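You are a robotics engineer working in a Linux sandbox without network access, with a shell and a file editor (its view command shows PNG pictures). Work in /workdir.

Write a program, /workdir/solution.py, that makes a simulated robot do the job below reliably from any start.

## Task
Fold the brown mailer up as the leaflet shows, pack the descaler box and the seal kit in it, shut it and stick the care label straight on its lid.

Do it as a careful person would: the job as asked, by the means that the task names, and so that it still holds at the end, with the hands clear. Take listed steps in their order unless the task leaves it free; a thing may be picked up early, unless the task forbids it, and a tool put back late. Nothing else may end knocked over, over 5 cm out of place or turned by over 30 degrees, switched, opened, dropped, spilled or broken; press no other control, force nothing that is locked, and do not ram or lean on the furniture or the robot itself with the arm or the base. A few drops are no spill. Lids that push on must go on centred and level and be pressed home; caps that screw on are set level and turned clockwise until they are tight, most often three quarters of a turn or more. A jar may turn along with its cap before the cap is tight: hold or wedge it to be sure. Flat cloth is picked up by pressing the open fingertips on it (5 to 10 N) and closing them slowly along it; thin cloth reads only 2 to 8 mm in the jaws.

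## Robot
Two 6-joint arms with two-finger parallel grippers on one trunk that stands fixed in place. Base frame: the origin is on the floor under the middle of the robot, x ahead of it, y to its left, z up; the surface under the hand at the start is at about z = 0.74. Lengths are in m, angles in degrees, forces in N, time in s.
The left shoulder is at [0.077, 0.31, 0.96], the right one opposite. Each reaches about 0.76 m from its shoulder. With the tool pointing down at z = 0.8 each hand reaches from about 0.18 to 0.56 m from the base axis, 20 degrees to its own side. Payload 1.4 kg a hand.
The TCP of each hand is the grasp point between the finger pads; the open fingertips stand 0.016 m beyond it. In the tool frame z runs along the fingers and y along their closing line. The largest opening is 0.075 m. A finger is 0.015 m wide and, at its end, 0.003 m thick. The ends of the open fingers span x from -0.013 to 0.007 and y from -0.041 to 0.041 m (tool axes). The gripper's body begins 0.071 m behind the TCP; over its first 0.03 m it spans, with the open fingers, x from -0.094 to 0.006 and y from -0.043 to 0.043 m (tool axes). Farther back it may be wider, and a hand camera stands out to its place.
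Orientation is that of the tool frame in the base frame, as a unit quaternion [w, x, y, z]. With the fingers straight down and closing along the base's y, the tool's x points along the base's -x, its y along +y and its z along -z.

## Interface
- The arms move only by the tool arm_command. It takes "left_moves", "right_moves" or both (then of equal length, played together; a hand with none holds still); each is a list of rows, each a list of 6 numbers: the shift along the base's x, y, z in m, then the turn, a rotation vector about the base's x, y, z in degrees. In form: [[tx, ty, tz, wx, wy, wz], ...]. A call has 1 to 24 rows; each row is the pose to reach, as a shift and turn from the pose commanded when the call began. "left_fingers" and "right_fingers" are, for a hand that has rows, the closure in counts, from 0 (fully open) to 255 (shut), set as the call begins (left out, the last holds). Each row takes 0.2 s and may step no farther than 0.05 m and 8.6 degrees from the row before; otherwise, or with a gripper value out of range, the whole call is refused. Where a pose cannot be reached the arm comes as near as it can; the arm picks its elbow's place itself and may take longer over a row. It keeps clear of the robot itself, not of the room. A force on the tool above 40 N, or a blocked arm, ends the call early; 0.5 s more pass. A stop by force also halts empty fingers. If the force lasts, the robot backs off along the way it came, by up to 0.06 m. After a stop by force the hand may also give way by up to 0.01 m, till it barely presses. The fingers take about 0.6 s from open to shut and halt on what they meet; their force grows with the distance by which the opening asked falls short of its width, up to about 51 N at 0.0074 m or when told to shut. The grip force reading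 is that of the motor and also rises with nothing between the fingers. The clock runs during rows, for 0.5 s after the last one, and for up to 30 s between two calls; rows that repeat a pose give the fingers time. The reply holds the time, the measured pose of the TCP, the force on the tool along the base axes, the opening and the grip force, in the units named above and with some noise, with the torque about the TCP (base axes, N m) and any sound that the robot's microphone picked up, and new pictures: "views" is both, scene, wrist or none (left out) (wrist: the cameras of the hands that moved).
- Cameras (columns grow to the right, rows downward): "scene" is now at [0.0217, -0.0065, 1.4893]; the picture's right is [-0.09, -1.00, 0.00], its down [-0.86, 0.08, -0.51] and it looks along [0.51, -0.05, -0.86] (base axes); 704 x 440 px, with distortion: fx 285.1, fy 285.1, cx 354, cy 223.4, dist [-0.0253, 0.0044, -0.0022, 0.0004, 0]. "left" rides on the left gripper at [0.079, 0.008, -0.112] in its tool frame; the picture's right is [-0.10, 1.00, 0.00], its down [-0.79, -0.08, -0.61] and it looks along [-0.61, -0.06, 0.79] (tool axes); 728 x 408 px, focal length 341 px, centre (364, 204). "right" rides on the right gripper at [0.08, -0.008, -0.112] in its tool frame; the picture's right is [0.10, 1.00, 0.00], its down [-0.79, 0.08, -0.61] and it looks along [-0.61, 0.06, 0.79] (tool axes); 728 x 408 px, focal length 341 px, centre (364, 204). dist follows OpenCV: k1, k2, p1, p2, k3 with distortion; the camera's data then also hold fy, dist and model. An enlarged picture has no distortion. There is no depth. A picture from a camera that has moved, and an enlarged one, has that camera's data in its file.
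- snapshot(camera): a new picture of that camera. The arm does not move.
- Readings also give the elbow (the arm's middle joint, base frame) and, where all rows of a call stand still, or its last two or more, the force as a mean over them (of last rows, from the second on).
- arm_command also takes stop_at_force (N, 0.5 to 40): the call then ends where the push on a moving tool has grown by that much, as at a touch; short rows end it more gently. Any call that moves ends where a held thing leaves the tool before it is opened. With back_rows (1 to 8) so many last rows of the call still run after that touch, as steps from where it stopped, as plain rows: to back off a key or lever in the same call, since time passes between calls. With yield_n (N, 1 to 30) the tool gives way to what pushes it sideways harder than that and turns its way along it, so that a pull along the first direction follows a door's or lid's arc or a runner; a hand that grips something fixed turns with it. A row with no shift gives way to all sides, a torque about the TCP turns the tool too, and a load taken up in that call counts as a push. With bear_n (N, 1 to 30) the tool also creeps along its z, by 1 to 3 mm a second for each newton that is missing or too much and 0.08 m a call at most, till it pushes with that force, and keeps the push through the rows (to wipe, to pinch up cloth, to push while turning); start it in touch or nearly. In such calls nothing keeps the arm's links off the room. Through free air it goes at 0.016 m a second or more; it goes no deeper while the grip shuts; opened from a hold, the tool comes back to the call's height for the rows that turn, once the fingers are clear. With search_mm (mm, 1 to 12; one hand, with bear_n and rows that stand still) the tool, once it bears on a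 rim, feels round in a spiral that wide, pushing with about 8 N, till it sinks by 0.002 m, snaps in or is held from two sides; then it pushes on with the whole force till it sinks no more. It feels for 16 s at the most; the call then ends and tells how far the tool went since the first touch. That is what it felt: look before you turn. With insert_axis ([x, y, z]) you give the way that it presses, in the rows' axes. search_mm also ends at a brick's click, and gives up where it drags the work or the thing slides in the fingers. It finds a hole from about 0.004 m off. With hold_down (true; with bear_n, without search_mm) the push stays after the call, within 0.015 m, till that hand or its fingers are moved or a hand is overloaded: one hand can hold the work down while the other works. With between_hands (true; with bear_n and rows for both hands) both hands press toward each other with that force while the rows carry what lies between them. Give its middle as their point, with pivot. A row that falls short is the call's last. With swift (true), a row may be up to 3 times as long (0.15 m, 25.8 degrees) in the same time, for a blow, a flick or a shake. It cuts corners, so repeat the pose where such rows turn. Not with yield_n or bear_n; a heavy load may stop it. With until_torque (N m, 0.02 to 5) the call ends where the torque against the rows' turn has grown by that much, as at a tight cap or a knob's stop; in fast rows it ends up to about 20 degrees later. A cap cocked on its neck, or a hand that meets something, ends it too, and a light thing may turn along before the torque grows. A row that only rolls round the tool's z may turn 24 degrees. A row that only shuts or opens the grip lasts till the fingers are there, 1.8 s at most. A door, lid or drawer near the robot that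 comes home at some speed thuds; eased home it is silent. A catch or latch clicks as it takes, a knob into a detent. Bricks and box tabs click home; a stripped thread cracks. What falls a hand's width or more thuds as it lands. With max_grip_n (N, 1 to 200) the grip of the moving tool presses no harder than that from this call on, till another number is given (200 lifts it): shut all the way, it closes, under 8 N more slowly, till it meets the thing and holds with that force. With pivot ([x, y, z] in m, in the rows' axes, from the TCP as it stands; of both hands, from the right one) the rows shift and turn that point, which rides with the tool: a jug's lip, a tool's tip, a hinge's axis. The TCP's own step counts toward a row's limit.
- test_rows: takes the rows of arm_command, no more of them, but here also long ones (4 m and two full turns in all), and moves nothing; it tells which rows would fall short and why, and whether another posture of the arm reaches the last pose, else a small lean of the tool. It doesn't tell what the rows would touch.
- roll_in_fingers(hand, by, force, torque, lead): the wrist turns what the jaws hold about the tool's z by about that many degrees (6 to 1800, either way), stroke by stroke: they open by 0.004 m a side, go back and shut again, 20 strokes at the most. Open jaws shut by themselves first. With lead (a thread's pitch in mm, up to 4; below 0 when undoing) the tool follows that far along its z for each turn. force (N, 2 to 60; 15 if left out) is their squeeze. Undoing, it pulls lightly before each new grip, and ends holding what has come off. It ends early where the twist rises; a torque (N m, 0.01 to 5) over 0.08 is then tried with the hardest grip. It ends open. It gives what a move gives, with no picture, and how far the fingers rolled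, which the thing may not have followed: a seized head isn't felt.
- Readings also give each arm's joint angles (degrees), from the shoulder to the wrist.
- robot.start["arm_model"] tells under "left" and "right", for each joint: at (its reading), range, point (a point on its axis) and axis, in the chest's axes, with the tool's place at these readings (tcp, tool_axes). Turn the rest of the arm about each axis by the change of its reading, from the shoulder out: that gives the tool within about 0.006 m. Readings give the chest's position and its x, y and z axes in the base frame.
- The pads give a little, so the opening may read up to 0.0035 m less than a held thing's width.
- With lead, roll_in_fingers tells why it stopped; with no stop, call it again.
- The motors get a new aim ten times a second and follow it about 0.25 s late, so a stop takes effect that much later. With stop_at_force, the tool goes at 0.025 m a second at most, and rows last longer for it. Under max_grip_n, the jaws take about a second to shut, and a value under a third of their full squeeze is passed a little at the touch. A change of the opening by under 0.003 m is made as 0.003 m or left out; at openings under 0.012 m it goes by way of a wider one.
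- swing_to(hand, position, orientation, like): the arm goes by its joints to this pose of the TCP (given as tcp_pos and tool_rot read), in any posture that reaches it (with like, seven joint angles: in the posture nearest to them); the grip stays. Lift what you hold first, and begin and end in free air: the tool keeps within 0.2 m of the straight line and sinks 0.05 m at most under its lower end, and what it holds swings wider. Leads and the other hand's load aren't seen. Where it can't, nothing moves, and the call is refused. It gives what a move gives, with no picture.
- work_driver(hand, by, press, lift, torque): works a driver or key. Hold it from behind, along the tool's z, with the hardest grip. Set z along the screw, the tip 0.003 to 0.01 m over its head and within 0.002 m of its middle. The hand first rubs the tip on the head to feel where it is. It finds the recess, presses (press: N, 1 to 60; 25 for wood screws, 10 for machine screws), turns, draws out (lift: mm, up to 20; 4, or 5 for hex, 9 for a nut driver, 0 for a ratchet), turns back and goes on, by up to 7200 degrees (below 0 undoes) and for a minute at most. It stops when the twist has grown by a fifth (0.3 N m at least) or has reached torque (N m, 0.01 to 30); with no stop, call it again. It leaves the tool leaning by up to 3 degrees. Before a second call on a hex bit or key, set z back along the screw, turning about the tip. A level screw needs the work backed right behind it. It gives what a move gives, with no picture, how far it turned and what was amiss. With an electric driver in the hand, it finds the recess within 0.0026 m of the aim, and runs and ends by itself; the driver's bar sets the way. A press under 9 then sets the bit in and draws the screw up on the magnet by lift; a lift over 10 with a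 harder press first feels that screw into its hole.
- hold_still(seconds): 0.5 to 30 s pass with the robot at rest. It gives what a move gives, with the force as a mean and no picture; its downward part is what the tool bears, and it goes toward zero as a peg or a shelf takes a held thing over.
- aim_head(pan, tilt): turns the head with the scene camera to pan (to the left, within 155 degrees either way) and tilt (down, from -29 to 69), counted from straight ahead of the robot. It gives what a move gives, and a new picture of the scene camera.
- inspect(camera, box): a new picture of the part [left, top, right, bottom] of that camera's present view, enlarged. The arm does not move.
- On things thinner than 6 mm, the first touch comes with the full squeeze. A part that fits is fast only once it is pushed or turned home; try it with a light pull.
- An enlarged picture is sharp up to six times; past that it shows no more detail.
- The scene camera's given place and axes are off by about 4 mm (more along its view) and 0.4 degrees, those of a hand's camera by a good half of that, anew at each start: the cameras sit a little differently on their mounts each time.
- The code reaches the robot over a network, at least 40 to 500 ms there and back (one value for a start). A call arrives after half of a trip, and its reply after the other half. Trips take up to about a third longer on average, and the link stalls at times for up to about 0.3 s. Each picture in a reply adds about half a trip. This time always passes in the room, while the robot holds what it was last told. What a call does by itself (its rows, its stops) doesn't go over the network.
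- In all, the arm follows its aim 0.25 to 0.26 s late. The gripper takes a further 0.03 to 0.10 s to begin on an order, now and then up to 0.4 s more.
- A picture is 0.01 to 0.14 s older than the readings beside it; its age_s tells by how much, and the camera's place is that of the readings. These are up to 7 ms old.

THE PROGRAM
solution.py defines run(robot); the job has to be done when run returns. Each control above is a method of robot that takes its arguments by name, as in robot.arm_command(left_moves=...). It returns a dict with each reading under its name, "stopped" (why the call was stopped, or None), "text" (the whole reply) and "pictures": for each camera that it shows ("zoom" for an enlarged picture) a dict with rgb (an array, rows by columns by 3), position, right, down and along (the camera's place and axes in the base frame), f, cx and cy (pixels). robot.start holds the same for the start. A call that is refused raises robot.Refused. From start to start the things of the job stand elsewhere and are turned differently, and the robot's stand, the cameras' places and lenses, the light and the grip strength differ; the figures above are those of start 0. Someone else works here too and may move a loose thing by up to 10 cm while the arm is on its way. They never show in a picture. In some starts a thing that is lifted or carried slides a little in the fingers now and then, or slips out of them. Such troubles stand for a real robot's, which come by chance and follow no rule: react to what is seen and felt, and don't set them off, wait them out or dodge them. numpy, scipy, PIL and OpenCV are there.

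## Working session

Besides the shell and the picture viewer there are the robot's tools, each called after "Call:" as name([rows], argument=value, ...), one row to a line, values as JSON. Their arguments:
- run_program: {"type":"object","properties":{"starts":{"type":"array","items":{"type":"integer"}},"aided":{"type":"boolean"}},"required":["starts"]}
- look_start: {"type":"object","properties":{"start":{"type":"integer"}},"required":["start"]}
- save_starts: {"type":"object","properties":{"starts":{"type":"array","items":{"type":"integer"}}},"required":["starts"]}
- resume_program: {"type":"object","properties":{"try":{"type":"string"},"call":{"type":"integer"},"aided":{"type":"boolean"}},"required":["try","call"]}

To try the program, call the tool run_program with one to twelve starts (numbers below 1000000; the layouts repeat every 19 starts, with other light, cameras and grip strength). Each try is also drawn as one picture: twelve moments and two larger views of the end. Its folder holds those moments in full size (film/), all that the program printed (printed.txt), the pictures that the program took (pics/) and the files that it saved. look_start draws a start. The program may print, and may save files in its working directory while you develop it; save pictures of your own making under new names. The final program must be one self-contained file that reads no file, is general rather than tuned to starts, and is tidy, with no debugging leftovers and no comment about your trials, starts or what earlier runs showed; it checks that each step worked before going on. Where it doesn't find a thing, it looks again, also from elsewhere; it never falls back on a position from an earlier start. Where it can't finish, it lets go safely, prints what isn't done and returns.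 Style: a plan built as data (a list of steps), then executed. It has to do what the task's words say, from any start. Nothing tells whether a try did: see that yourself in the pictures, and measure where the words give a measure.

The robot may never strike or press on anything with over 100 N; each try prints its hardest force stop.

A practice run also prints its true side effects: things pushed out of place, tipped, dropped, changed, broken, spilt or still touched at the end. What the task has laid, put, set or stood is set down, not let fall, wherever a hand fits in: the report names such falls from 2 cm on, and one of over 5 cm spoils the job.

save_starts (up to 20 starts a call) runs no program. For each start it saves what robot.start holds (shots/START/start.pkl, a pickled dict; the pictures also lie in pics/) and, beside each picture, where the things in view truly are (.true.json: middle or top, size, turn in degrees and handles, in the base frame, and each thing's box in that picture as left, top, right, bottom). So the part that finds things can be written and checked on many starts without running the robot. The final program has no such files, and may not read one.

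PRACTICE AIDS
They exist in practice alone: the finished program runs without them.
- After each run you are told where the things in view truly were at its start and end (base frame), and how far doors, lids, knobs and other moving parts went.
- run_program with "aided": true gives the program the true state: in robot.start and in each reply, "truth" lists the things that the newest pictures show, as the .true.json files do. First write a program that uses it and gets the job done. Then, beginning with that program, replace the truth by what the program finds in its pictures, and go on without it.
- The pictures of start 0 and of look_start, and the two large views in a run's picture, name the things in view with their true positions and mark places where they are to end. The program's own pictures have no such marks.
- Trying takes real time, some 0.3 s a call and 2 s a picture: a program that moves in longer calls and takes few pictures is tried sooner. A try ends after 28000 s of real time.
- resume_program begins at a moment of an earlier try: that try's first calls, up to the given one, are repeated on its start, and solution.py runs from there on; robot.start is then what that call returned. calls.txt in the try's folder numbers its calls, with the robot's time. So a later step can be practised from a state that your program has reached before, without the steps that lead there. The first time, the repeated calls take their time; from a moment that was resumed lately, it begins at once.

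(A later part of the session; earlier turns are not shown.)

Call:
run_program(starts=[11,12,13,15,16,17], aided=true)

```text
start 11: the program ran to its end; ended at 336 s after 141 calls; force stops 0; side effects: none; picture: runs/090_start11/film.png
truly, at the start (base frame, m): brown mailer middle [0.279, 0.106, 0.741], turned -106.0 degrees; descaler box middle [0.337, 0.342, 0.758], turned -89.0 degrees; brown mailer inside top [0.283, 0.105, 0.742], turned -106.0 degrees; seal kit middle [0.421, 0.347, 0.758], turned -84.0 degrees; care label middle [0.308, -0.315, 0.815], turned -71.0 degrees; brown mailer right wall top middle [0.241, -0.03, 0.741], turned to -0.0 degrees (shut 90.0, open 0.0); brown mailer right inner wall middle [0.232, -0.059, 0.741], turned to -0.0 degrees (shut 90.0, open 0.0); brown mailer right outer wall middle [0.249, 0.001, 0.741], turned to -0.0 degrees (shut 90.0, open 0.0); brown mailer right back ear middle [0.323, -0.008, 0.741], turned to -0.0 degrees (shut 90.0, open 0.0); care set board middle [0.379, 0.344, 0.745], turned -87.0 degrees; brown mailer left inner wall middle [0.326, 0.272, 0.741], turned to -0.0 degrees (shut 90.0, open 0.0); brown mailer left wall top middle [0.318, 0.242, 0.741], turned to -0.1 degrees (shut 90.0, open 0.0); brown mailer right front ear middle [0.182, 0.032, 0.741], turned to 0.0 degrees (shut 90.0, open 0.0); brown mailer left outer wall middle [0.309, 0.212, 0.741], turned to 0.0 degrees (shut 90.0, open 0.0); brown mailer right lid wing middle [0.397, -0.025, 0.741], turned to -0.0 degrees (shut 90.0, open 0.0); brown mailer left front ear middle [0.236, 0.221, 0.741], turned to -0.0 degrees (shut 90.0, open 0.0)
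truly, at the end (base frame, m): brown mailer middle [0.359, 0.026, 0.741], turned -81.0 degrees; descaler box middle [0.34, 0.328, 0.757], turned -65.0 degrees; brown mailer inside top [0.363, 0.027, 0.742], turned -81.0 degrees; seal kit middle [0.415, 0.366, 0.757], turned -60.0 degrees; care label middle [0.308, -0.315, 0.815], turned -71.0 degrees; brown mailer back wall middle [0.433, 0.038, 0.741], turned to 0.0 degrees (shut 90.0, open 0.0); brown mailer left back ear middle [0.415, 0.135, 0.741], turned to 0.0 degrees (shut 90.0, open 0.0); brown mailer left outer wall middle [0.341, 0.135, 0.741], turned to -0.0 degrees (shut 90.0, open 0.0); brown mailer left wall top middle [0.336, 0.166, 0.741], turned to 0.1 degrees (shut 90.0, open 0.0); brown mailer front wall middle [0.285, 0.014, 0.741], turned to 0.1 degrees (shut 90.0, open 0.0); brown mailer left front ear middle [0.271, 0.112, 0.741], turned to 0.0 degrees (shut 90.0, open 0.0); brown mailer lid middle [0.506, 0.05, 0.741], turned to 0.0 degrees (shut 90.0, open 0.0); brown mailer left lid wing middle [0.491, 0.143, 0.741], turned to 0.1 degrees (shut 90.0, open 0.0); brown mailer left inner wall middle [0.331, 0.196, 0.741], turned to -0.0 degrees (shut 90.0, open 0.0); brown mailer right back ear middle [0.447, -0.059, 0.741], turned to 0.3 degrees (shut 90.0, open 0.0); brown mailer right outer wall middle [0.376, -0.082, 0.741], turned to -0.0 degrees (shut 90.0, open 0.0)
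truly, parts that move: brown mailer right wall top turns from 90 (shut) to 0 (open) degrees: -0 at the start, -0 to 0.2 on the way, 0.2 at the end; brown mailer right inner wall turns from 90 (shut) to 0 (open) degrees: -0 at the start, -0 to -0 on the way, 0 at the end; brown mailer right outer wall turns from 90 (shut) to 0 (open) degrees: -0 at the start, -0 to -0 on the way, -0 at the end; brown mailer right back ear turns from 90 (shut) to 0 (open) degrees: -0 at the start, -0 to 0.3 on the way, 0.3 at the end; brown mailer left inner wall turns from 90 (shut) to 0 (open) degrees: -0 at the start, -0 to -0 on the way, -0 at the end; brown mailer left wall top turns from 90 (shut) to 0 (open) degrees: -0.1 at the start, -0.1 to 0.1 on the way, 0.1 at the end; brown mailer right front ear turns from 90 (shut) to 0 (open) degrees: 0 at the start, 0 to 0 on the way, 0 at the end; brown mailer left outer wall turns from 90 (shut) to 0 (open) degrees: 0 at the start, 0 to 0 on the way, -0 at the end
t
  #58 care set board [ 8. -8.  0.] near 173 in slide the blank to where both hands reach it
  #66 descaler box [  6. -10.   0.] near 200 in slide the blank to where both hands reach it
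  #76 descaler box [-3. -8. -1.] near 205 in slide the blank to where both hands reach it
  #99 care set board [  2. -15.  -1.] near 195 in slide the blank to where both hands reach it

============================================================================================================================================================================================================================================================================================================================================================================================================================================================================================================================================================================================================================================================================================================================================================================================================================================================================================================================================================================================================================================================================================================================================================================================================================================================================================================================================================================================================================================================================================================================================================================================================================================================================================================================================================================================================================================================================================================================================================================
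 TROUBLE in [5] measure the arms: the left hand cannot reach that far calls 141 real 193 sim 335.4 clicks 0 box [359.  26. -81.] seal [-327.  108.   17.] y21 t0 desc [-301.   28.   17.] y16 t0 care [ 329. -104.   75.] y10 t0

start 12: the program ran to its end; ended at 676 s after 269 calls; force stops 0; side effects: cs box is still touched; cs box front is still touched; picture: runs/090_start12/film.png
truly, at the start (base frame, m): brown mailer middle [0.467, -0.096, 0.741], turned -123.0 degrees; descaler box middle [0.576, 0.266, 0.757], turned -173.0 degrees; brown mailer inside top [0.47, -0.098, 0.742], turned -123.0 degrees; seal kit middle [0.589, 0.183, 0.757], turned -168.0 degrees; care label middle [0.466, -0.467, 0.815], turned -83.0 degrees; brown mailer right front ear middle [0.352, -0.139, 0.741], turned to -0.0 degrees (shut 90.0, open 0.0); brown mailer right wall top middle [0.39, -0.215, 0.741], turned to -0.0 degrees (shut 90.0, open 0.0); brown mailer right inner wall middle [0.374, -0.24, 0.741], turned to -0.0 degrees (shut 90.0, open 0.0); brown mailer right outer wall middle [0.407, -0.188, 0.741], turned to -0.0 degrees (shut 90.0, open 0.0); brown mailer front wall middle [0.404, -0.055, 0.741], turned to 0.0 degrees (shut 90.0, open 0.0); brown mailer right back ear middle [0.475, -0.218, 0.741], turned to 0.0 degrees (shut 90.0, open 0.0); brown mailer back wall middle [0.53, -0.136, 0.741], turned to -0.0 degrees (shut 90.0, open 0.0); brown mailer left front ear middle [0.458, 0.026, 0.741], turned to -0.0 degrees (shut 90.0, open 0.0); brown mailer right lid wing middle [0.542, -0.256, 0.741], turned to 0.0 degrees (shut 90.0, open 0.0); brown mailer left outer wall middle [0.526, -0.003, 0.741], turned to -0.0 degrees (shut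 90.0, open 0.0); brown mailer lid middle [0.592, -0.176, 0.741], turned to -0.0 degrees (shut 90.0, open 0.0)
truly, at the end (base frame, m): brown mailer middle [0.407, -0.027, 0.741], turned -91.0 degrees; descaler box middle [0.576, 0.266, 0.757], turned -173.0 degrees; brown mailer inside top [0.411, -0.027, 0.742], turned -91.0 degrees; seal kit middle [0.589, 0.183, 0.757], turned -168.0 degrees; brown mailer front wall middle [0.359, -0.026, 0.769], turned to 84.7 degrees (shut 90.0, open 0.0); brown mailer right front ear middle [0.377, -0.103, 0.77], turned to 96.8 degrees (shut 90.0, open 0.0); brown mailer right back ear middle [0.433, -0.104, 0.769], turned to 95.4 degrees (shut 90.0, open 0.0); brown mailer back wall middle [0.454, -0.028, 0.77], turned to 88.0 degrees (shut 90.0, open 0.0); brown mailer right outer wall middle [0.405, -0.137, 0.741], turned to 0.2 degrees (shut 90.0, open 0.0); brown mailer left inner wall middle [0.409, 0.049, 0.771], turned to 88.9 degrees (shut 90.0, open 0.0); brown mailer left front ear middle [0.38, 0.052, 0.77], turned to 89.3 degrees (shut 90.0, open 0.0); brown mailer left outer wall middle [0.409, 0.054, 0.77], turned to 89.5 degrees (shut 90.0, open 0.0); brown mailer lid middle [0.457, -0.028, 0.844], turned to 0.3 degrees (shut 90.0, open 0.0); brown mailer left wall top middle [0.409, 0.052, 0.799], turned to 90.4 degrees (shut 90.0, open 0.0); brown mailer left back ear middle [0.436, 0.051, 0.769], turned to 89.4 degrees (shut 90.0, open 0.0); brown mailer right wall top middle [0.404, -0.168, 0.741], turned to 4.9 degrees (shut 90.0, open 0.0)
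truly, parts that move: brown mailer right front ear turns from 90 (shut) to 0 (open) degrees: -0 at the start, -26.9 to 170 on the way, 96.8 at the end; brown mailer right wall top turns from 90 (shut) to 0 (open) degrees: -0 at the start, -0 to 20.6 on the way, 4.9 at the end; brown mailer right inner wall turns from 90 (shut) to 0 (open) degrees: -0 at the start, -0 to 21.5 on the way, 4.9 at the end; brown mailer right outer wall turns from 90 (shut) to 0 (open) degrees: -0 at the start, -0.4 to 1.7 on the way, 0.2 at the end; brown mailer front wall turns from 90 (shut) to 0 (open) degrees: 0 at the start, 0 to 152.4 on the way, 84.7 at the end; brown mailer right back ear turns from 90 (shut) to 0 (open) degrees: 0 at the start, -13.4 to 167.3 on the way, 95.4 at the end; brown mailer back wall turns from 90 (shut) to 0 (open) degrees: -0 at the start, -0 to 147.3 on the way, 88 at the end; brown mailer left front ear turns from 90 (shut) to 0 (open) degrees: -0 at the start, -26.9 to 168.9 on the way, 89.3 at the end
s0.30 rfe=106/97 rlw=-80/-8
   ! 257 heard: click
  #262 [406.7 -26.6 -91.7] e[-0.3  0.4 -0.7] s0.15 rfe=104/97 rlw=-80/-8
  #264 [406.7 -26.5 -91.7] e[-0.3  0.5 -0.7] s0.15 rbe=83/95 rlw=-78/-8
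  #266 [406.7 -26.5 -91.7] e[-0.3  0.5 -0.7] s0.16 rlw=-78/-8
  #268 [406.7 -26.5 -91.7] e[-0.3  0.5 -0.7] s0.16 rbe=83/95 rlw=-78/-8
MOVED

============================================================================================================================================================================================================================================================================================================================================================================================================================================================================================================================================================================================================================================================================================================================================================================================================================================================================================================================================================================================================================================================================================================================================================================================================================================================================================================================================================================================================================================================================================================================================================================================================================================================================================================================================================================================================================================================================================================================================================================
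 TROUBLE in [20] roll the left side wall: the mailer is not to be seen calls 269 real 445 sim 667.9 clicks 1 box [407. -27. -91.] seal [-213.  178.   17.] y-77 t0 desc [-296.  164.   17.] y-82 t0 care [439.  67.  75.] y8 t0 rfe=97 rbe=95 rlw=-8 rwt=5 riw=5 fw=85

start 13: the program ran to its end; ended at 1173 s after 457 calls; force stops 0; side effects: cs box front is still touched; picture: runs/090_start13/film.png
truly, at the start (base frame, m): brown mailer middle [0.328, -0.147, 0.741], turned -115.0 degrees; descaler box middle [0.488, 0.153, 0.757], turned 42.0 degrees; brown mailer inside top [0.331, -0.149, 0.742], turned -115.0 degrees; seal kit middle [0.429, 0.213, 0.757], turned 47.0 degrees; care label middle [0.475, -0.423, 0.815], turned -80.0 degrees; brown mailer left front ear middle [0.303, -0.027, 0.741], turned to -0.0 degrees (shut 90.0, open 0.0); brown mailer left wall top middle [0.388, -0.019, 0.741], turned to -0.0 degrees (shut 90.0, open 0.0); brown mailer left outer wall middle [0.375, -0.048, 0.741], turned to -0.0 degrees (shut 90.0, open 0.0); brown mailer left inner wall middle [0.401, 0.008, 0.741], turned to -0.0 degrees (shut 90.0, open 0.0); brown mailer right front ear middle [0.22, -0.205, 0.741], turned to -0.0 degrees (shut 90.0, open 0.0); brown mailer front wall middle [0.26, -0.115, 0.741], turned to 0.0 degrees (shut 90.0, open 0.0); brown mailer right outer wall middle [0.281, -0.247, 0.741], turned to -0.0 degrees (shut 90.0, open 0.0); brown mailer right wall top middle [0.267, -0.275, 0.741], turned to -0.0 degrees (shut 90.0, open 0.0); brown mailer right back ear middle [0.352, -0.267, 0.741], turned to 0.0 degrees (shut 90.0, open 0.0); brown mailer right inner wall middle [0.254, -0.303, 0.741], turned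 to -0.0 degrees (shut 90.0, open 0.0); brown mailer back wall middle [0.396, -0.179, 0.741], turned to -0.0 degrees (shut 90.0, open 0.0)
truly, at the end (base frame, m): brown mailer middle [0.359, -0.197, 0.741], turned -108.0 degrees; descaler box middle [0.348, -0.231, 0.751], turned -18.0 degrees; seal kit middle [0.371, -0.171, 0.751], turned -18.0 degrees; care label middle [0.475, -0.423, 0.815], turned -80.0 degrees; brown mailer front wall middle [0.315, -0.182, 0.77], turned to 89.4 degrees (shut 90.0, open 0.0); brown mailer left front ear middle [0.358, -0.114, 0.768], turned to 89.4 degrees (shut 90.0, open 0.0); brown mailer left wall top middle [0.383, -0.122, 0.799], turned to 87.8 degrees (shut 90.0, open 0.0); brown mailer left inner wall middle [0.382, -0.124, 0.771], turned to 91.5 degrees (shut 90.0, open 0.0); brown mailer left outer wall middle [0.384, -0.119, 0.77], turned to 89.5 degrees (shut 90.0, open 0.0); brown mailer back wall middle [0.403, -0.211, 0.77], turned to 89.7 degrees (shut 90.0, open 0.0); brown mailer right front ear middle [0.31, -0.263, 0.768], turned to 89.4 degrees (shut 90.0, open 0.0); brown mailer right wall top middle [0.335, -0.271, 0.799], turned to 96.1 degrees (shut 90.0, open 0.0); brown mailer right inner wall middle [0.336, -0.269, 0.77], turned to 83.2 degrees (shut 90.0, open 0.0); brown mailer lid middle [0.403, -0.211, 0.844], turned to -0.3 degrees (shut 90.0, open 0.0); brown mailer right outer wall middle [0.334, -0.274, 0.77], turned to 89.6 degrees (shut 90.0, open 0.0); brown mailer left lid wing middle [0.412, -0.126, 0.844], turned to 57.7 degrees (shut 90.0, open 0.0)
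truly, parts that move: brown mailer left front ear turns from 90 (shut) to 0 (open) degrees: -0 at the start, -35.6 to 168.9 on the way, 89.4 at the end; brown mailer left wall top turns from 90 (shut) to 0 (open) degrees: -0 at the start, -0.1 to 97.7 on the way, 87.8 at the end; brown mailer left outer wall turns from 90 (shut) to 0 (open) degrees: -0 at the start, -0.1 to 90.5 on the way, 89.5 at the end; brown mailer left inner wall turns from 90 (shut) to 0 (open) degrees: -0 at the start, -0.1 to 108.7 on the way, 91.5 at the end; brown mailer right front ear turns from 90 (shut) to 0 (open) degrees: -0 at the start, -35.6 to 169.1 on the way, 89.4 at the end; brown mailer front wall turns from 90 (shut) to 0 (open) degrees: 0 at the start, 0 to 155.3 on the way, 89.4 at the end; brown mailer right outer wall turns from 90 (shut) to 0 (open) degrees: -0 at the start, -0.1 to 90.5 on the way, 89.6 at the end; brown mailer right wall top turns from 90 (shut) to 0 (open) degrees: -0 at the start, -0 to 102.9 on the way, 96.1 at the end
] near 66 in fold in the left lid wing
  #447 seal kit [-13.   1.   0.] near 78 in fold in the left lid wing
  #452 brown mailer [ -7. -43.   0.] near 60 in fold in the left lid wing
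  #452 descaler box [-11. -43.   0.] near 69 in fold in the left lid wing
  #452 seal kit [ -3. -45.   0.] near 58 in fold in the left lid wing

============================================================================================================================================================================================================================================================================================================================================================================================================================================================================================================================================================================================================================================================================================================================================================================================================================================================================================================================================================================================================================================================================================================================================================================================================================================================================================================================================================================================================================================================================================================================================================================================================================================================================================================================================================================================================================================================================================================================================================================
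 TROUBLE in [25] fold in the left lid wing: the left lid wing does not stay where it was folded calls 457 real 737 sim 1171.5 clicks 2 box [ 359. -197. -108.] seal [-28.   3.  11.] y90 t0 desc [36.  0. 11.] y90 t0 care [179. 180.  75.] y28 t0 rlw=-9 rwt=96 riw=83 llw=58

start 15: the program ran to its end; ended at 1027 s after 422 calls; force stops 0; side effects: none; picture: runs/090_start15/film.png
truly, at the start (base frame, m): brown mailer middle [0.385, -0.165, 0.741], turned -69.0 degrees; descaler box middle [0.429, 0.181, 0.757], turned -11.0 degrees; brown mailer inside top [0.389, -0.163, 0.742], turned -69.0 degrees; seal kit middle [0.441, 0.264, 0.757], turned -6.0 degrees; care label middle [0.463, -0.465, 0.815], turned -91.0 degrees; brown mailer front wall middle [0.315, -0.191, 0.741], turned to 0.0 degrees (shut 90.0, open 0.0); brown mailer right front ear middle [0.351, -0.283, 0.741], turned to -0.0 degrees (shut 90.0, open 0.0); brown mailer right outer wall middle [0.424, -0.268, 0.741], turned to -0.0 degrees (shut 90.0, open 0.0); brown mailer left inner wall middle [0.324, -0.004, 0.741], turned to -0.0 degrees (shut 90.0, open 0.0); brown mailer right wall top middle [0.435, -0.297, 0.741], turned to -0.0 degrees (shut 90.0, open 0.0); brown mailer left front ear middle [0.282, -0.099, 0.741], turned to -0.0 degrees (shut 90.0, open 0.0); brown mailer left wall top middle [0.335, -0.033, 0.741], turned to -0.0 degrees (shut 90.0, open 0.0); brown mailer back wall middle [0.455, -0.138, 0.741], turned to -0.0 degrees (shut 90.0, open 0.0); brown mailer right inner wall middle [0.446, -0.326, 0.741], turned to -0.0 degrees (shut 90.0, open 0.0); care set board middle [0.435, 0.222, 0.744], turned -8.0 degrees; brown mailer right back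 ear middle [0.488, -0.231, 0.741], turned to 0.0 degrees (shut 90.0, open 0.0)
truly, at the end (base frame, m): brown mailer middle [0.404, -0.077, 0.741], turned -79.0 degrees; seal kit middle [0.404, -0.052, 0.751], turned 13.0 degrees; care label middle [0.413, -0.095, 0.799], turned -80.0 degrees; label feeder middle [0.522, -0.467, 0.777], turned -91.0 degrees; care set board middle [0.435, 0.222, 0.744], turned -8.0 degrees; trim ring middle [0.581, 0.39, 0.758], turned -90.0 degrees; brown mailer right front ear middle [0.393, -0.159, 0.768], turned to 89.9 degrees (shut 90.0, open 0.0); brown mailer right wall top middle [0.419, -0.155, 0.799], turned to 90.9 degrees (shut 90.0, open 0.0); trim ring middle [0.581, 0.32, 0.758], turned -90.0 degrees; brown mailer right outer wall middle [0.42, -0.157, 0.77], turned to 89.6 degrees (shut 90.0, open 0.0); brown mailer right inner wall middle [0.419, -0.152, 0.771], turned to 88.4 degrees (shut 90.0, open 0.0); brown mailer right lid wing middle [0.418, -0.146, 0.776], turned to 97.6 degrees (shut 90.0, open 0.0); panel dial middle [0.629, 0.39, 0.756], turned -90.0 degrees; panel dial rack middle [0.621, 0.355, 0.749], turned -90.0 degrees; panel dial middle [0.629, 0.32, 0.756], turned -90.0 degrees; brown mailer front wall middle [0.359, -0.086, 0.77], turned to 89.3 degrees (shut 90.0, open 0.0)
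truly, parts that move: brown mailer front wall turns from 90 (shut) to 0 (open) degrees: 0 at the start, 0 to 156.2 on the way, 89.3 at the end; brown mailer right front ear turns from 90 (shut) to 0 (open) degrees: -0 at the start, -39.4 to 169.1 on the way, 89.9 at the end; brown mailer right outer wall turns from 90 (shut) to 0 (open) degrees: -0 at the start, -0.1 to 90.5 on the way, 89.6 at the end; brown mailer left inner wall turns from 90 (shut) to 0 (open) degrees: -0 at the start, -0 to 109.4 on the way, 84.4 at the end; brown mailer right wall top turns from 90 (shut) to 0 (open) degrees: -0 at the start, -0 to 102.8 on the way, 90.9 at the end; brown mailer left front ear turns from 90 (shut) to 0 (open) degrees: -0 at the start, -39.4 to 172 on the way, 89.9 at the end; brown mailer left wall top turns from 90 (shut) to 0 (open) degrees: -0 at the start, -0 to 102.7 on the way, 94.9 at the end; brown mailer back wall turns from 90 (shut) to 0 (open) degrees: -0 at the start, -0 to 150.1 on the way, 91.1 at the end
 
on lid [18.1  3.4 60. ] -0.6357665255603706 0.6829268292682927
  #419 [404.7 -74.7 -79.4] e[ 0.7  2.3 -0.4] s0.79 
on lid [18.   3.4 60. ] -0.6097934361333159 0.6707317073170732

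[32] take the hands awayMOVED
  #381 brown mailer [ 8. 24.  0.] near 92 in stick the label on the lid
  #381 descaler box [15. 26.  0.] near 62 in stick the label on the lid
  #381 seal kit [ 3. 25.  0.] near 67 in stick the label on the lid

============================================================================================================================================================================================================================================================================================================================================================================================================================================================================================================================================================================================================================================================================================================================================================================================================================================================================================================================================================================================================================================================================================================================================================================================================================================================================================================================================================================================================================================================================================================================================================================================================================================================================================================================================================================================================================================================================================================================================================================
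 DONE calls 422 real 678 sim 1026.9 clicks 2 box [404. -77. -79.] seal [-25.   5.  11.] y92 t0 desc [34.  6. 11.] y90 t0 care [19.  5. 59.] y-1 t3 llw=97 lwt=95 liw=84 rlw=98

start 16: the program ran to its end; ended at 1102 s after 429 calls; force stops 0; side effects: none; picture: runs/090_start16/film.png
truly, at the start (base frame, m): brown mailer middle [0.381, -0.135, 0.741], turned -85.0 degrees; descaler box middle [0.416, 0.214, 0.757], turned -5.0 degrees; brown mailer inside top [0.385, -0.135, 0.742], turned -85.0 degrees; seal kit middle [0.419, 0.298, 0.757], turned 0.0 degrees; care label middle [0.503, -0.453, 0.815], turned -81.0 degrees; brown mailer right outer wall middle [0.391, -0.244, 0.741], turned to -0.0 degrees (shut 90.0, open 0.0); brown mailer right wall top middle [0.393, -0.276, 0.741], turned to -0.0 degrees (shut 90.0, open 0.0); brown mailer right front ear middle [0.317, -0.239, 0.741], turned to -0.0 degrees (shut 90.0, open 0.0); brown mailer right inner wall middle [0.396, -0.306, 0.741], turned to -0.0 degrees (shut 90.0, open 0.0); brown mailer left inner wall middle [0.365, 0.036, 0.741], turned to -0.0 degrees (shut 90.0, open 0.0); brown mailer left wall top middle [0.368, 0.006, 0.741], turned to -0.0 degrees (shut 90.0, open 0.0); brown mailer right back ear middle [0.462, -0.226, 0.741], turned to 0.0 degrees (shut 90.0, open 0.0); brown mailer front wall middle [0.306, -0.142, 0.741], turned to 0.0 degrees (shut 90.0, open 0.0); brown mailer left outer wall middle [0.371, -0.025, 0.741], turned to -0.0 degrees (shut 90.0, open 0.0); brown mailer left front ear middle [0.299, -0.044, 0.741], turned to -0.0 degrees (shut 90.0, open 0.0); brown mailer back wall middle [0.455, -0.128, 0.741], turned to -0.0 degrees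 (shut 90.0, open 0.0)
truly, at the end (base frame, m): brown mailer middle [0.414, -0.05, 0.741], turned -81.0 degrees; seal kit middle [0.414, -0.022, 0.751], turned 9.0 degrees; care label middle [0.425, -0.067, 0.807], turned -82.0 degrees; brown mailer left wall top middle [0.401, 0.028, 0.799], turned to 95.1 degrees (shut 90.0, open 0.0); brown mailer left outer wall middle [0.401, 0.03, 0.77], turned to 89.6 degrees (shut 90.0, open 0.0); brown mailer lid middle [0.415, -0.049, 0.807], turned to 79.1 degrees (shut 90.0, open 0.0); brown mailer tuck flap middle [0.371, -0.057, 0.789], turned to 98.9 degrees (shut 90.0, open 0.0); brown mailer back wall middle [0.459, -0.042, 0.77], turned to 90.8 degrees (shut 90.0, open 0.0); brown mailer front wall middle [0.368, -0.057, 0.77], turned to 89.6 degrees (shut 90.0, open 0.0); care set board middle [0.418, 0.256, 0.744], turned -2.0 degrees; brown mailer right lid wing middle [0.422, -0.114, 0.787], turned to 111.3 degrees (shut 90.0, open 0.0); brown mailer right wall top middle [0.427, -0.127, 0.799], turned to 94.6 degrees (shut 90.0, open 0.0); brown mailer right inner wall middle [0.426, -0.124, 0.77], turned to 84.7 degrees (shut 90.0, open 0.0); brown mailer right outer wall middle [0.427, -0.13, 0.77], turned to 89.6 degrees (shut 90.0, open 0.0); label feeder middle [0.562, -0.444, 0.777], turned -81.0 degrees; trim ring middle [0.581, 0.37, 0.758], turned -90.0 degrees
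truly, parts that move: brown mailer right outer wall turns from 90 (shut) to 0 (open) degrees: -0 at the start, -0.1 to 90.4 on the way, 89.6 at the end; brown mailer right wall top turns from 90 (shut) to 0 (open) degrees: -0 at the start, -0 to 103.2 on the way, 94.6 at the end; brown mailer right front ear turns from 90 (shut) to 0 (open) degrees: -0 at the start, -31.3 to 168.6 on the way, 90 at the end; brown mailer right inner wall turns from 90 (shut) to 0 (open) degrees: -0 at the start, -0 to 110.8 on the way, 84.7 at the end; brown mailer left inner wall turns from 90 (shut) to 0 (open) degrees: -0 at the start, -0 to 108.9 on the way, 84.2 at the end; brown mailer left wall top turns from 90 (shut) to 0 (open) degrees: -0 at the start, -0 to 101.3 on the way, 95.1 at the end; brown mailer right back ear turns from 90 (shut) to 0 (open) degrees: 0 at the start, -17.1 to 168.3 on the way, 90 at the end; brown mailer front wall turns from 90 (shut) to 0 (open) degrees: 0 at the start, 0 to 154.3 on the way, 89.6 at the end
4.  5.6 0.2] s-0.31 lid=90/79 tf=84/99 rlw=98/111
MOVED
  #322 descaler box [  1. -14.   0.] near 70 in pack the seal kit
  #392 brown mailer [ 6. 15.  0.] near 94 in stick the label on the lid
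  #392 descaler box [14. 16.  0.] near 50 in stick the label on the lid
  #392 seal kit [ 1. 15.  0.] near 68 in stick the label on the lid

============================================================================================================================================================================================================================================================================================================================================================================================================================================================================================================================================================================================================================================================================================================================================================================================================================================================================================================================================================================================================================================================================================================================================================================================================================================================================================================================================================================================================================================================================================================================================================================================================================================================================================================================================================================================================================================================================================================================================================================
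 TROUBLE in [31] press the label on: the mailer is not to be seen calls 429 real 709 sim 1094.9 clicks 2 box [414. -50. -81.] seal [-28.   4.  11.] y90 t0 desc [41.  5. 11.] y93 t0 care [19.  8. 67.] y-1 t10 rwt=95 riw=85 llw=98 lwt=95 liw=84 lid=79 tf=99 rlw=111

start 17: the program ran to its end; ended at 1098 s after 440 calls; force stops 0; side effects: none; picture: runs/090_start17/film.png
truly, at the start (base frame, m): brown mailer middle [0.433, 0.087, 0.741], turned -122.0 degrees; descaler box middle [0.391, 0.391, 0.757], turned -149.0 degrees; brown mailer inside top [0.437, 0.085, 0.742], turned -122.0 degrees; seal kit middle [0.438, 0.321, 0.757], turned -144.0 degrees; care label middle [0.471, -0.325, 0.815], turned -95.0 degrees; brown mailer right inner wall middle [0.342, -0.059, 0.741], turned to -0.0 degrees (shut 90.0, open 0.0); brown mailer right wall top middle [0.359, -0.033, 0.741], turned to -0.0 degrees (shut 90.0, open 0.0); brown mailer right front ear middle [0.319, 0.042, 0.741], turned to -0.0 degrees (shut 90.0, open 0.0); brown mailer right outer wall middle [0.375, -0.007, 0.741], turned to -0.0 degrees (shut 90.0, open 0.0); brown mailer left front ear middle [0.423, 0.209, 0.741], turned to -0.0 degrees (shut 90.0, open 0.0); care set board middle [0.414, 0.356, 0.744], turned -146.0 degrees; brown mailer front wall middle [0.37, 0.126, 0.741], turned to 0.0 degrees (shut 90.0, open 0.0); brown mailer right back ear middle [0.444, -0.035, 0.741], turned to 0.0 degrees (shut 90.0, open 0.0); brown mailer left outer wall middle [0.492, 0.18, 0.741], turned to -0.0 degrees (shut 90.0, open 0.0); brown mailer left wall top middle [0.508, 0.207, 0.741], turned to -0.0 degrees (shut 90.0, open 0.0); brown mailer left inner wall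 middle [0.524, 0.233, 0.741], turned to -0.0 degrees (shut 90.0, open 0.0)
truly, at the end (base frame, m): brown mailer middle [0.417, -0.019, 0.741], turned -72.0 degrees; seal kit middle [0.413, 0.008, 0.751], turned -161.0 degrees; care label middle [0.429, -0.036, 0.799], turned -72.0 degrees; care set board middle [0.414, 0.356, 0.744], turned -146.0 degrees; label feeder middle [0.53, -0.33, 0.777], turned -95.0 degrees; trim ring middle [0.581, 0.47, 0.758], turned -90.0 degrees; trim ring middle [0.581, 0.54, 0.758], turned -90.0 degrees; panel dial rack middle [0.621, 0.505, 0.749], turned -90.0 degrees; panel dial middle [0.629, 0.47, 0.756], turned -90.0 degrees; panel dial middle [0.629, 0.54, 0.756], turned -90.0 degrees; brown mailer right front ear middle [0.416, -0.102, 0.768], turned to 89.9 degrees (shut 90.0, open 0.0); brown mailer right wall top middle [0.441, -0.094, 0.799], turned to 93.3 degrees (shut 90.0, open 0.0); display bezel middle [0.669, 0.505, 0.753], turned -90.0 degrees; brown mailer right outer wall middle [0.442, -0.096, 0.77], turned to 89.6 degrees (shut 90.0, open 0.0); brown mailer right inner wall middle [0.44, -0.091, 0.77], turned to 86.0 degrees (shut 90.0, open 0.0)
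truly, parts that move: brown mailer right inner wall turns from 90 (shut) to 0 (open) degrees: -0 at the start, -0 to 109 on the way, 86 at the end; brown mailer right wall top turns from 90 (shut) to 0 (open) degrees: -0 at the start, -0 to 102.6 on the way, 93.3 at the end; brown mailer right front ear turns from 90 (shut) to 0 (open) degrees: -0 at the start, -26 to 172 on the way, 89.9 at the end; brown mailer right outer wall turns from 90 (shut) to 0 (open) degrees: -0 at the start, -0.2 to 90.5 on the way, 89.6 at the end; brown mailer left front ear turns from 90 (shut) to 0 (open) degrees: -0 at the start, -26 to 169.6 on the way, 89.9 at the end; brown mailer front wall turns from 90 (shut) to 0 (open) degrees: 0 at the start, 0 to 152 on the way, 89.3 at the end; brown mailer right back ear turns from 90 (shut) to 0 (open) degrees: 0 at the start, -27.5 to 167.2 on the way, 89.7 at the end; brown mailer left outer wall turns from 90 (shut) to 0 (open) degrees: -0 at the start, -0.3 to 90.5 on the way, 89.6 at the end
the label on the lid
  #398 descaler box [ 42. -14.   0.] near 57 in stick the label on the lid
  #398 seal kit [ 19. -18.   0.] near 66 in stick the label on the lid
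  #432 brown mailer [ -9. -12.   0.] near 87 in press the label on
  #432 descaler box [-10. -12.   0.] near 90 in press the label on
  #432 seal kit [ -9. -12.   0.] near 77 in press the label on
  #432 care label [-11. -14. -10.] near 43 in press the label on

============================================================================================================================================================================================================================================================================================================================================================================================================================================================================================================================================================================================================================================================================================================================================================================================================================================================================================================================================================================================================================================================================================================================================================================================================================================================================================================================================================================================================================================================================================================================================================================================================================================================================================================================================================================================================================================================================================================================================================================
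 DONE calls 440 real 706 sim 1097.8 clicks 2 box [417. -19. -72.] seal [-27.   5.  11.] y-89 t0 desc [39.  4. 11.] y-88 t0 care [20.  6. 59.] y0 t3 rlw=98 riw=86 llw=98
```

```bash
cd /workdir; cut -c1-200 runs/090_start12/printed.txt | grep -v '^=' | sed -n '1,200p' | cut -c1-170 | tail -50; cat src/d_vision.py | sed -n '1,400p'
```

```text
[4] slide the blank to where both hands reach it  goal [403. -25. -90.] [32.5 33.  20.8] [22.5 19.1 70.6 49.2] [22.8 60.8  4.1 88.2] 0.92 now 73.02
  #42 [ 418.2  -43.2 -102. ] e[-1.8 -0.2 -0. ] s0.86 
  #51 [402.1 -27.8 -92.9] e[-1.9  0.2  0.1] s0.83 
  #55 [402.2 -27.9 -92.9] e[-1.8  0.1  0.1] s0.81 
  goal [401. -26. -90.] [29.5 31.  22.8] [22.5 17.  70.6 49.2] [24.8 58.8  4.1 89.6] 0.93 now 1.26

[5] measure the arms cal 2.2>1.2 cal 2.0>1.5 cal 2.0>0.9 cal 0.9>0.6 cal 0.3>0.2 cal 2.7>1.7 cal 0.8>0.6 cal 1.8>1.6  #76 [402.2 -27.9 -92.9] e[-1.8  0.1  0.1] s0.81 
 cal 1.0>0.3 cal 1.7>1.2 cal 1.5>1.0 cal 1.7>1.0 cal 2.5>1.2 cal 3.2>1.6 cal 1.2>0.7 cal 1.6>1.0  #98 [402.2 -27.9 -92.9] e[-1.8  0.1  0.1] s0.81 

[6] bring the hands to the blank
[7] pry up the left side flap  #104 [402.2 -27.8 -92.9] e[-1.8  0.2  0.1] s0.60 
  #114 [402.  -27.9 -92.8] e[-2.   0.1  0.2] s0.60 liw=17/12

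[8] pry up the right side flap  #120 [402.  -28.  -92.8] e[-2.  -0.   0.2] s0.60 
  #130 [402.  -28.  -92.8] e[-2.  -0.   0.2] s0.60 riw=8/5

[9] pry up the front wall  #138 [402.1 -28.1 -92.7] e[-1.9 -0.1  0.3] s0.63 fw=15/12

[10] pry up the right lid wing  #148 [402.2 -28.2 -92.6] e[-1.8 -0.2  0.4] s0.62 rlw=15/14

[11] raise the lid  #154 [402.1 -28.5 -92.6] e[-1.9 -0.5  0.4] s0.47 
  #163 [402.9 -28.8 -92.2] e[-2.1  0.2 -0.2] s0.64 bw=35/35 rlw=21/33

[12] fold up the back wall  #169 [400.9 -27.3 -92.6] e[-2.1 -0.3  0.4] s0.86 rlw=23/31
  #175 [400.8 -27.2 -92.7] e[-1.2 -0.2  0.3] s0.84 bw=86/86 lid=2/1 rbe=-1/-1 rlw=27/27 lbe=-0/-1

[13] straighten the right lid wing  #184 [400.9 -27.4 -92.8] e[-1.1 -0.4  0.2] s0.87 bw=86/86 lid=1/0 rlw=-9/-8

[14] fold up the front wall  #195 [405.  -28.4 -91.1] e[-1.  -0.4 -0.1] s0.92 fw=90/90 rfe=-11/-12 lfe=-13/-12

[15] fold in the right back ear  #205 [404.9 -28.3 -91.1] e[-1.1 -0.3 -0.1] s0.92 bw=74/73 rbe=96/96

[16] fold in the right front ear  #212 [405.1 -28.5 -91. ] e[-0.9 -0.5  0. ] s0.92 fw=85/85 rfe=98/97

[17] fold in the left back ear  #217 [405.  -28.5 -91.1] e[-1.  -0.5 -0.1] s0.93 
  #227 [405.  -28.6 -91.1] e[-1.  -0.6 -0.1] s0.91 bw=74/73 lbe=94/95

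[18] fold in the left front ear  #234 [404.8 -28.6 -91.1] e[-1.2 -0.6 -0.1] s0.92 fw=84/84 lfe=98/96

[19] set the back wall upright  #239 [404.9 -28.7 -91.1] e[-1.1 -0.7 -0.1] s0.92 bw=87/87 lid=1/0

[20] roll the left side wall  #244 [405.3 -28.2 -91.3] e[-1.7 -0.2 -0.3] s0.30 rfe=106/97 rlw=-80/-8
   ! 257 heard: click
  #262 [406.7 -26.6 -91.7] e[-0.3  0.4 -0.7] s0.15 rfe=104/97 rlw=-80/-8
  #264 [406.7 -26.5 -91.7] e[-0.3  0.5 -0.7] s0.15 rbe=83/95 rlw=-78/-8
  #266 [406.7 -26.5 -91.7] e[-0.3  0.5 -0.7] s0.16 rlw=-78/-8
  #268 [406.7 -26.5 -91.7] e[-0.3  0.5 -0.7] s0.16 rbe=83/95 rlw=-78/-8
MOVED

 TROUBLE in [20] roll the left side wall: the mailer is not to be seen calls 269 real 445 sim 667.9 clicks 1 box [407. -27. -91.] seal [-213.  178.   17.] y-77 t0 desc [-
# ---------------------------------------------------------------- seeing

Hues = namedtuple("Hues", "warm pink light")
Block = namedtuple("Block", "length width height")
Found = namedtuple("Found", "frame bottom share")
NOT_FOUND = Found(None, 0, 0)
GOODS, BOARD = Block(78, 48, 18), Block(170, 110, 8)
CREASE_RANGES = {"wall": (0, 115), "lid": (-20, 95), "flap": (-5, 115), "ear": (-40, 130), "wing": (-30, 130)}
LABEL, FEEDER, LABEL_TO_FEEDER = Block(80, 46, 0), Block(120, 118, 75), 60


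def hues(view, table=(0, 0, 0)):
    """Log colour ratios against the table's: card is warm, white and red are pink, green is the opposite."""
    red, green, blue = np.moveaxis(np.log(cv2.GaussianBlur(view.rgb.astype(np.float32), (0, 0), .7) + 8), -1, 0)
    return Hues((red - blue) / 2 - table[0], (red + blue) / 2 - green - table[1], green - table[2])


def table_hue(view):
    """The commonest colour in front of the robot."""
    pixels = view.project(grid(np.arange(330, 620, 8), np.arange(-450, 450, 8), [0]))
    samples = np.column_stack([view.sample(image, pixels) for image in hues(view)])
    samples = samples[samples[:, 2] > np.nanpercentile(samples[:, 2], 80) - .5]
    votes = (np.linalg.norm(samples[::20, None, :2] - samples[:, :2], axis=2) < .025).sum(1)
    return np.median(samples[np.linalg.norm(samples[:, :2] - samples[::20][votes.argmax(), :2], axis=1) < .03], 0)


def ramp(values, middle, width):
    return np.clip((values - middle) / width, -1, 1)


def card_evidence(seen):
    """1 on card, -1 on the table, 0 on whatever may hide either."""
    lit = (seen.light > -1) | ((seen.warm > .15) & (seen.pink < .05))
    return ramp(seen.warm, .075, .04) * (lit & (np.abs(seen.pink) < .04 + np.abs(seen.warm) / 4))


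def lit_warmth(view):
    seen = hues(view)
    return np.where(seen.light > 4.2, seen.warm, np.nan)


def block_faces(frame, block, bottom):
    low, high = (frame.out(rectangle(block.length, block.width, z)) for z in (bottom, bottom + block.height))
    return [high] + [vec(low[k - 1], low[k], high[k], high[k - 1]) for k in range(4 if block.height else 0)]


def mailer_faces(frame, angles):
    return [frame.out(PANELS[name].corners @ rotation.T + shift) for name, (rotation, shift) in placements(angles).items()]


def cover(view, faces):
    """The pixels that these faces fill."""
    mask = np.zeros(view.rgb.shape[:2], np.uint8)
    pixels = np.int32(8 * np.clip(view.project(np.concatenate(faces)) - .5, -9999, 9999))
    for corners in np.split(pixels, np.cumsum([len(face) for face in faces[:-1]])):
        cv2.fillPoly(mask, [corners], 1, shift=3)
    return mask


def overlap(view, evidence, faces):
    mask = cover(view, faces)
    return cv2.mean(evidence, mask)[0] * cv2.countNonZero(mask)


def climb(score, start, steps, scales=(4, 2, 1)):
    """Pattern search for the highest score."""
    best, top, changes = start, score(start), np.diag(steps)[np.flatnonzero(steps)]
    for scale in scales:
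        last = None
        while top != last:
            last = top
            for change in scale * np.vstack([changes, -changes]):
                while (value := score(best + change)) > top:
                    best, top = best + change, value
    return best, top


def rim_samples(view, faces):
    """Points on the outer rim of the faces as blends of their corners, with outward normals in the picture."""
    corners, mask = np.concatenate(faces), cover(view, faces).astype(np.float32)
    blends, directions = edge_blends(faces, 3)
    points = blends @ corners
    pixels = view.project(points)
    normals = (view.project(points + directions) - pixels) @ vec((0, -1), (1, 0))
    normals /= np.linalg.norm(normals, axis=1, keepdims=True) + 1e-9
    outward = view.sample(mask, pixels - 2.5 * normals) - view.sample(mask, pixels + 2.5 * normals)
    keep = np.abs(outward) > .7
    return blends[keep], normals[keep] * np.sign(outward[keep, None])


Fit = namedtuple("Fit", "values matches share information")


def fit_rim(image, contrast, model, guess, spread, reaches):
    """Fits a model's rim to the places where the image drops, seeking within ever fewer pixels of it.

    The model turns values into a view and faces.
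    """
    values, nothing = guess, Fit(guess, 0, 0, None)
    for reach in reaches:
        view, faces = model(values)
        blends, normals = rim_samples(view, faces)
        pixels = view.project(blends @ np.concatenate(faces))
        offsets = np.arange(-reach - 2, reach + 2.1, .5)
        profiles = view.sample(image, pixels[:, None] + normals[:, None] * offsets[:, None])
        drops = np.nan_to_num(profiles[:, :-8] - profiles[:, 8:])
        peaks, found = drops.argmax(1)[:, None], drops.max(1) > contrast
        if found.sum() < 20:
            return nothing
        weights = np.maximum(drops - .6 * drops.max(1, keepdims=True), 1e-9) * (np.abs(np.arange(drops.shape[1]) - peaks) < 8)
        targets = pixels + normals * (weights @ offsets[4:-4] / weights.sum(1))[:, None]

        def misfit(trial):
            view, faces = model(trial)
            gaps = ((view.project(blends @ np.concatenate(faces)) - targets) * normals).sum(1)
            return np.r_[gaps[found], (trial - guess) / spread]

        result = least_squares(misfit, values, loss="cauchy", f_scale=max(.5, reach / 6), max_nfev=20)
        values = result.x
    matches = int((np.abs(result.fun[:-len(guess)]) < 1.2).sum())
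    return Fit(values, matches, matches / len(found), result.jac.T @ result.jac)


def blobs(view, mask, z, area):
    """Frames along the long sides of the patches in a mask that have about this area at this height."""
    contours, _ = cv2.findContours(cv2.morphologyEx(np.uint8(mask), cv2.MORPH_CLOSE, np.ones((3, 3))),
                                   cv2.RETR_LIST, cv2.CHAIN_APPROX_SIMPLE)
    frames = []
    for contour in contours:
        centre, sides, yaw = cv2.minAreaRect(np.float32(view.onto(contour[:, 0] + .5, z)[:, :2]))
        if .4 < sides[0] * sides[1] / area < 2.5:
            frames.append(Frame(*centre, yaw + 90 * (sides[0] < sides[1])))
    return frames


def bare_table(seen):
    return np.uint8((np.abs(seen.warm) < .075) & (np.abs(seen.pink + .02) < .06) & (seen.light > -1))


def outline(mask, least_area):
    """The filled convex outline round the wide patches of a mask."""
    _, regions, sizes, _ = cv2.connectedComponentsWithStats(cv2.morphologyEx(mask, cv2.MORPH_OPEN, np.ones((5, 5))))
    wide = cv2.findNonZero(np.uint8((regions > 0) & (sizes[regions, cv2.CC_STAT_AREA] > least_area)))
    if wide is None:
        raise Trouble("the table is not to be seen")
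    return cv2.fillConvexPoly(0 * mask, cv2.convexHull(wide), 1)


def densest(view, evidence, width, z):
    """Yields the places on the table, well apart, where the evidence is strongest over so many pixels."""
    places = grid(np.arange(250, 700, 10), np.arange(-600, 450, 10), [z])
    density = np.nan_to_num(view.sample(cv2.blur(evidence, (width, width)), view.project(places)), nan=-1)
    while True:
        place = places[density.argmax()]
        density[np.linalg.norm(places - place, axis=1) < 110] = -1
        yield place


def find_blank(view, table):
    """The flat blank, wherever it lies and however it is turned."""
    small, warmth, blank = view.shrunk(2), lit_warmth(view), BLANK - BLANK_MIDDLE
    seen = hues(small, table)
    evidence = np.where(outline(bare_table(seen), 300), card_evidence(seen), np.float32(-.3))
    middle = next(densest(small, evidence, 35, 0))
    found = sorted((climb(lambda pose: overlap(small, evidence, [Frame(*pose).out(blank)]), vec(*middle[:2], yaw), (4, 4, 2))
                    for yaw in range(0, 360, 20)), key=lambda each: -each[1])
    fits = [fit_rim(warmth, .06, lambda pose: (view, [Frame(*pose).out(blank)]), pose, vec(20, 20, 10), (8, 4, 2))
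            for pose, _ in found[:8]]
    best = max(fits, key=lambda fit: fit.matches)
    return Found(Frame(*best.values).shifted(*-BLANK_MIDDLE[:2]), 0, best.share)


def fit_block(view, image, contrast, pose, block, bottom, height_doubt):
    fit = fit_rim(image, contrast, lambda values: (view, block_faces(Frame(*values[:3]), block, values[3])),
                  vec(*pose, bottom), vec(20, 20, 20, height_doubt), (12, 6, 3))
    return Found(Frame(*fit.values[:3]), fit.values[3], fit.share)


def find_goods(view, table, pinkness, near, reach, height_doubt=.1, hidden=0):
    """The red (pinkness 1) or green (-1) one of the goods, lying flat within reach of a point and at about its height."""
    bottom = near[2]
    colour = np.where(hidden, np.nan, pinkness * hues(view, table).pink)
    evidence = np.nan_to_num(ramp(colour, .12, .05) + .3)
    found = [climb(lambda pose: overlap(view, evidence, block_faces(Frame(*pose), GOODS, bottom)), seed.pose, (1, 1, 2))
             for seed in blobs(view, evidence > .3, bottom + GOODS.height, GOODS.length * GOODS.width)
             if np.linalg.norm(seed.origin - near) < reach]
    return max((fit_block(view, colour, .07, pose, GOODS, bottom, height_doubt) for pose, _ in found),
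               key=lambda each: each.share, default=NOT_FOUND)


def feeder_of(label):
    return label.shifted(0, LABEL_TO_FEEDER)


def whiteness(view):
    """Brightness in blue as a share of the brightest patch's, with the label's print wiped out."""
    blue = cv2.morphologyEx(cv2.GaussianBlur(view.rgb[..., 2].astype(np.float32), (0, 0), .7), cv2.MORPH_CLOSE, np.ones((7, 7)))
    return blue / np.percentile(blue, 99.7)


def refind_label(view, frame, height, height_doubt):
    """The label, lying level near where it is expected."""
    white = whiteness(view)
    evidence = ramp(white, .84, .07)
    pose, _ = climb(lambda pose: overlap(view, evidence, block_faces(Frame(*pose), LABEL, height)), frame.pose, (1, 1, 1))
    return fit_block(view, white, .1, pose, LABEL, height, height_doubt)


def find_label(view, table):
    """The white label on its dark feeder, with v toward the feeder."""
    seen = hues(view, table)
    white = np.where(seen.light < -.45, ramp(seen.light, -.45, .2), np.maximum(ramp(seen.pink, .02, .02), -.3))
    dark = -ramp(seen.light, -.55, .2)

    def score(pose):
        label = block_faces(Frame(*pose), LABEL, FEEDER.height)
        return overlap(view, white - dark, label) + overlap(view, dark, label + block_faces(feeder_of(Frame(*pose)), FEEDER, 0))

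    found = []
    for feeder in islice(densest(view, dark * outline(bare_table(seen), 1200), 50, FEEDER.height), 4):
        climbs = [climb(score, Frame(*feeder[:2], yaw).shifted(0, -LABEL_TO_FEEDER).pose, (1, 1, 1), (8, 3, 1))
                  for yaw in range(0, 360, 45)]
        found += [refind_label(view, Frame(*pose), FEEDER.height, .1) for pose, _ in sorted(climbs, key=lambda each: -each[1])[:3]]
    return max(found, key=lambda each: each.share)


def sharpness(view):
    """High on the edges and corrugated rims of the card, a little below zero on its faces."""
    slope = np.tanh(np.hypot(*np.gradient(hues(view).light)) / .08)
    return 2 * cv2.GaussianBlur(slope, (0, 0), 1.3) - cv2.GaussianBlur(slope, (0, 0), 5) - .25


def visible_edges(view, faces):
    lines = np.zeros(view.rgb.shape[:2], np.uint8)
    for face in sorted(faces, key=lambda face: -np.linalg.norm(face.mean(0) - view.place)):
        corners = [np.int32(8 * np.clip(view.project(face) - .5, -9999, 9999))]
        cv2.polylines(cv2.fillPoly(lines, corners, 0, shift=3), corners, True, 1, 2, shift=3)
    return lines


def card_on_table(view, table, on_table):
    """Card evidence for the pixels that have the table top behind them."""
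    rows, columns = view.rgb.shape[:2]
    pixels = grid(np.arange(rows), np.arange(columns))[:, ::-1] + .5
    return card_evidence(hues(view, table)) * on_table(view.onto(pixels, 0)).reshape(rows, columns)


def find_mailer(view, table, on_table, frame, angles, worked, locked):
    """The mailer near where it was, with the creases just worked on as expected or anywhere else.

    Returns its frame, its angles and how well card fills its outline.
    """
    small, edges = view.shrunk(2), sharpness(view)
    evidence = card_on_table(small, table, on_table)
    loose = worked + [name for name in angles if name not in worked and name not in locked]
    ranges = [CREASE_RANGES[name.split()[-1]] for name in worked]
    usual = vec(*frame.pose, *(angles[name] for name in loose))

    def angles_of(values):
        return {**angles, **dict(zip(loose, values[3:]))}

    def faces(values):
        return mailer_faces(Frame(*values[:3]), angles_of(values))

    def score(values):
        if any(not low <= angle <= high for angle, (low, high) in zip(values[3:], ranges)):
            return -np.inf
        shape = faces(values)
        return overlap(small, evidence, shape) + (edges[visible_edges(view, shape) > 0].sum() - np.abs(values - usual)[3:].sum()) / 2

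    values = usual
    for _ in range(2):
        values, _ = climb(score, values, [.7, .7, .5] + [0] * len(loose), (16, 6, 2, 1))
        for index, (low, high) in enumerate(ranges, 3):
            trials = np.tile(values, ((high - low) // 3 + 1, 1))
            trials[:, index] = np.linspace(low, high, len(trials))
            values = max([values, *trials], key=score)
    values, _ = climb(score, values, [.5, .5, .3] + [1.5] * len(loose), (2, 1))
    values = fit_rim(lit_warmth(view), .06, lambda values: (view, faces(values)), values, vec(3, 3, 2, *[1.5] * len(loose)), (5, 3, 2)).values
    inside = evidence[cover(small, faces(values)) > 0]
    return Frame(*values[:3]), angles_of(values), ((inside > .5).sum() - 8 * (inside < -.5).sum()) / max(len(inside), 1)


def find_moved_mailer(view, table, on_table, frame, angles):
    """Roughly where the mailer lies after it was pushed a hand's width or so."""
    evidence, edges = card_on_table(view, table, on_table), sharpness(view)
    shape = mailer_faces(Frame(0, 0, 0), angles)

    def score(pose):
        faces = [Frame(*pose).out(face) for face in shape]
        return overlap(view, evidence, faces) + 2 * edges[visible_edges(view, faces) > 0].sum()

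    seeds = sorted(frame.pose + grid(np.arange(-100, 101, 25), np.arange(-100, 101, 25), [-30, 0, 30]), key=score)
    return Frame(*max((climb(score, seed, (2, 2, 2)) for seed in seeds[-6:]), key=lambda found: found[1])[0])
```

```bash
cd /workdir; cat tools/vl.py tools/L.py; python3 tools/vl.py 90.12 239 244 262 264
```

```text
# vl.py run call [call...]  (negative = from the end); raw with r suffix
exec(open('/workdir/tools/L.py').read())
D=dev(sys.argv[1]); ims=[]; names=[]
for a in sys.argv[2:]:
    raw=a.endswith('r'); k=int(a.rstrip('r')); l=D['looks'][k] if k<0 else [l for l in D['looks'] if l['call']==k][0]; v=vw(l)
    ims.append(draw(v,[] if raw else mailer_faces(Frame(*l['out'][0]),l['out'][1]))); names.append(l['call'])
montage(ims,2,'/workdir/scratch/m.png',1.0,names)
import pickle,sys,glob,os
src=''.join(open(f).read() for f in sorted(glob.glob('/workdir/src/[a-y]_*.py'))); exec(src)
np.set_printoptions(precision=1,suppress=True,linewidth=200)
sys.path.insert(0,'/workdir/tools'); from montage import montage
def rundir(r):
    n,_,s=str(r).partition("."); return sorted(glob.glob(f"/workdir/runs/{int(n):03d}_start"+(s or "*")))[0]
def dev(r): return pickle.load(open(rundir(r)+'/dev.pkl','rb'))
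def vw(l): return View(cv2.imdecode(l['view'][0],1),*l['view'][1:])
def draw(v,faces,col=(0,0,255),im=None):
    im=v.rgb[...,::-1].copy() if im is None else im
    for f in faces: cv2.polylines(im,[np.int32((v.project(f)-.5)*8)],True,col,1,cv2.LINE_AA,3)
    return im
def tang(t): return {n:t['brown mailer '+n]['now'] for n in PANELS if 'now' in t.get('brown mailer '+n,{})}
_z=open('/workdir/src/z_dev.py').read(); exec(_z[_z.index('def plain'):_z.index('def tr(')])
def endjob(r): return unplain(pickle.load(open(glob.glob(rundir(r)+'/end_*.pkl')[0],'rb'))[2])
def joints(arm,side,moves,F):
    p=poses_of(moves,side); return arm.joints_for(F.out(p.tcp),F.axes@p.tool)
```

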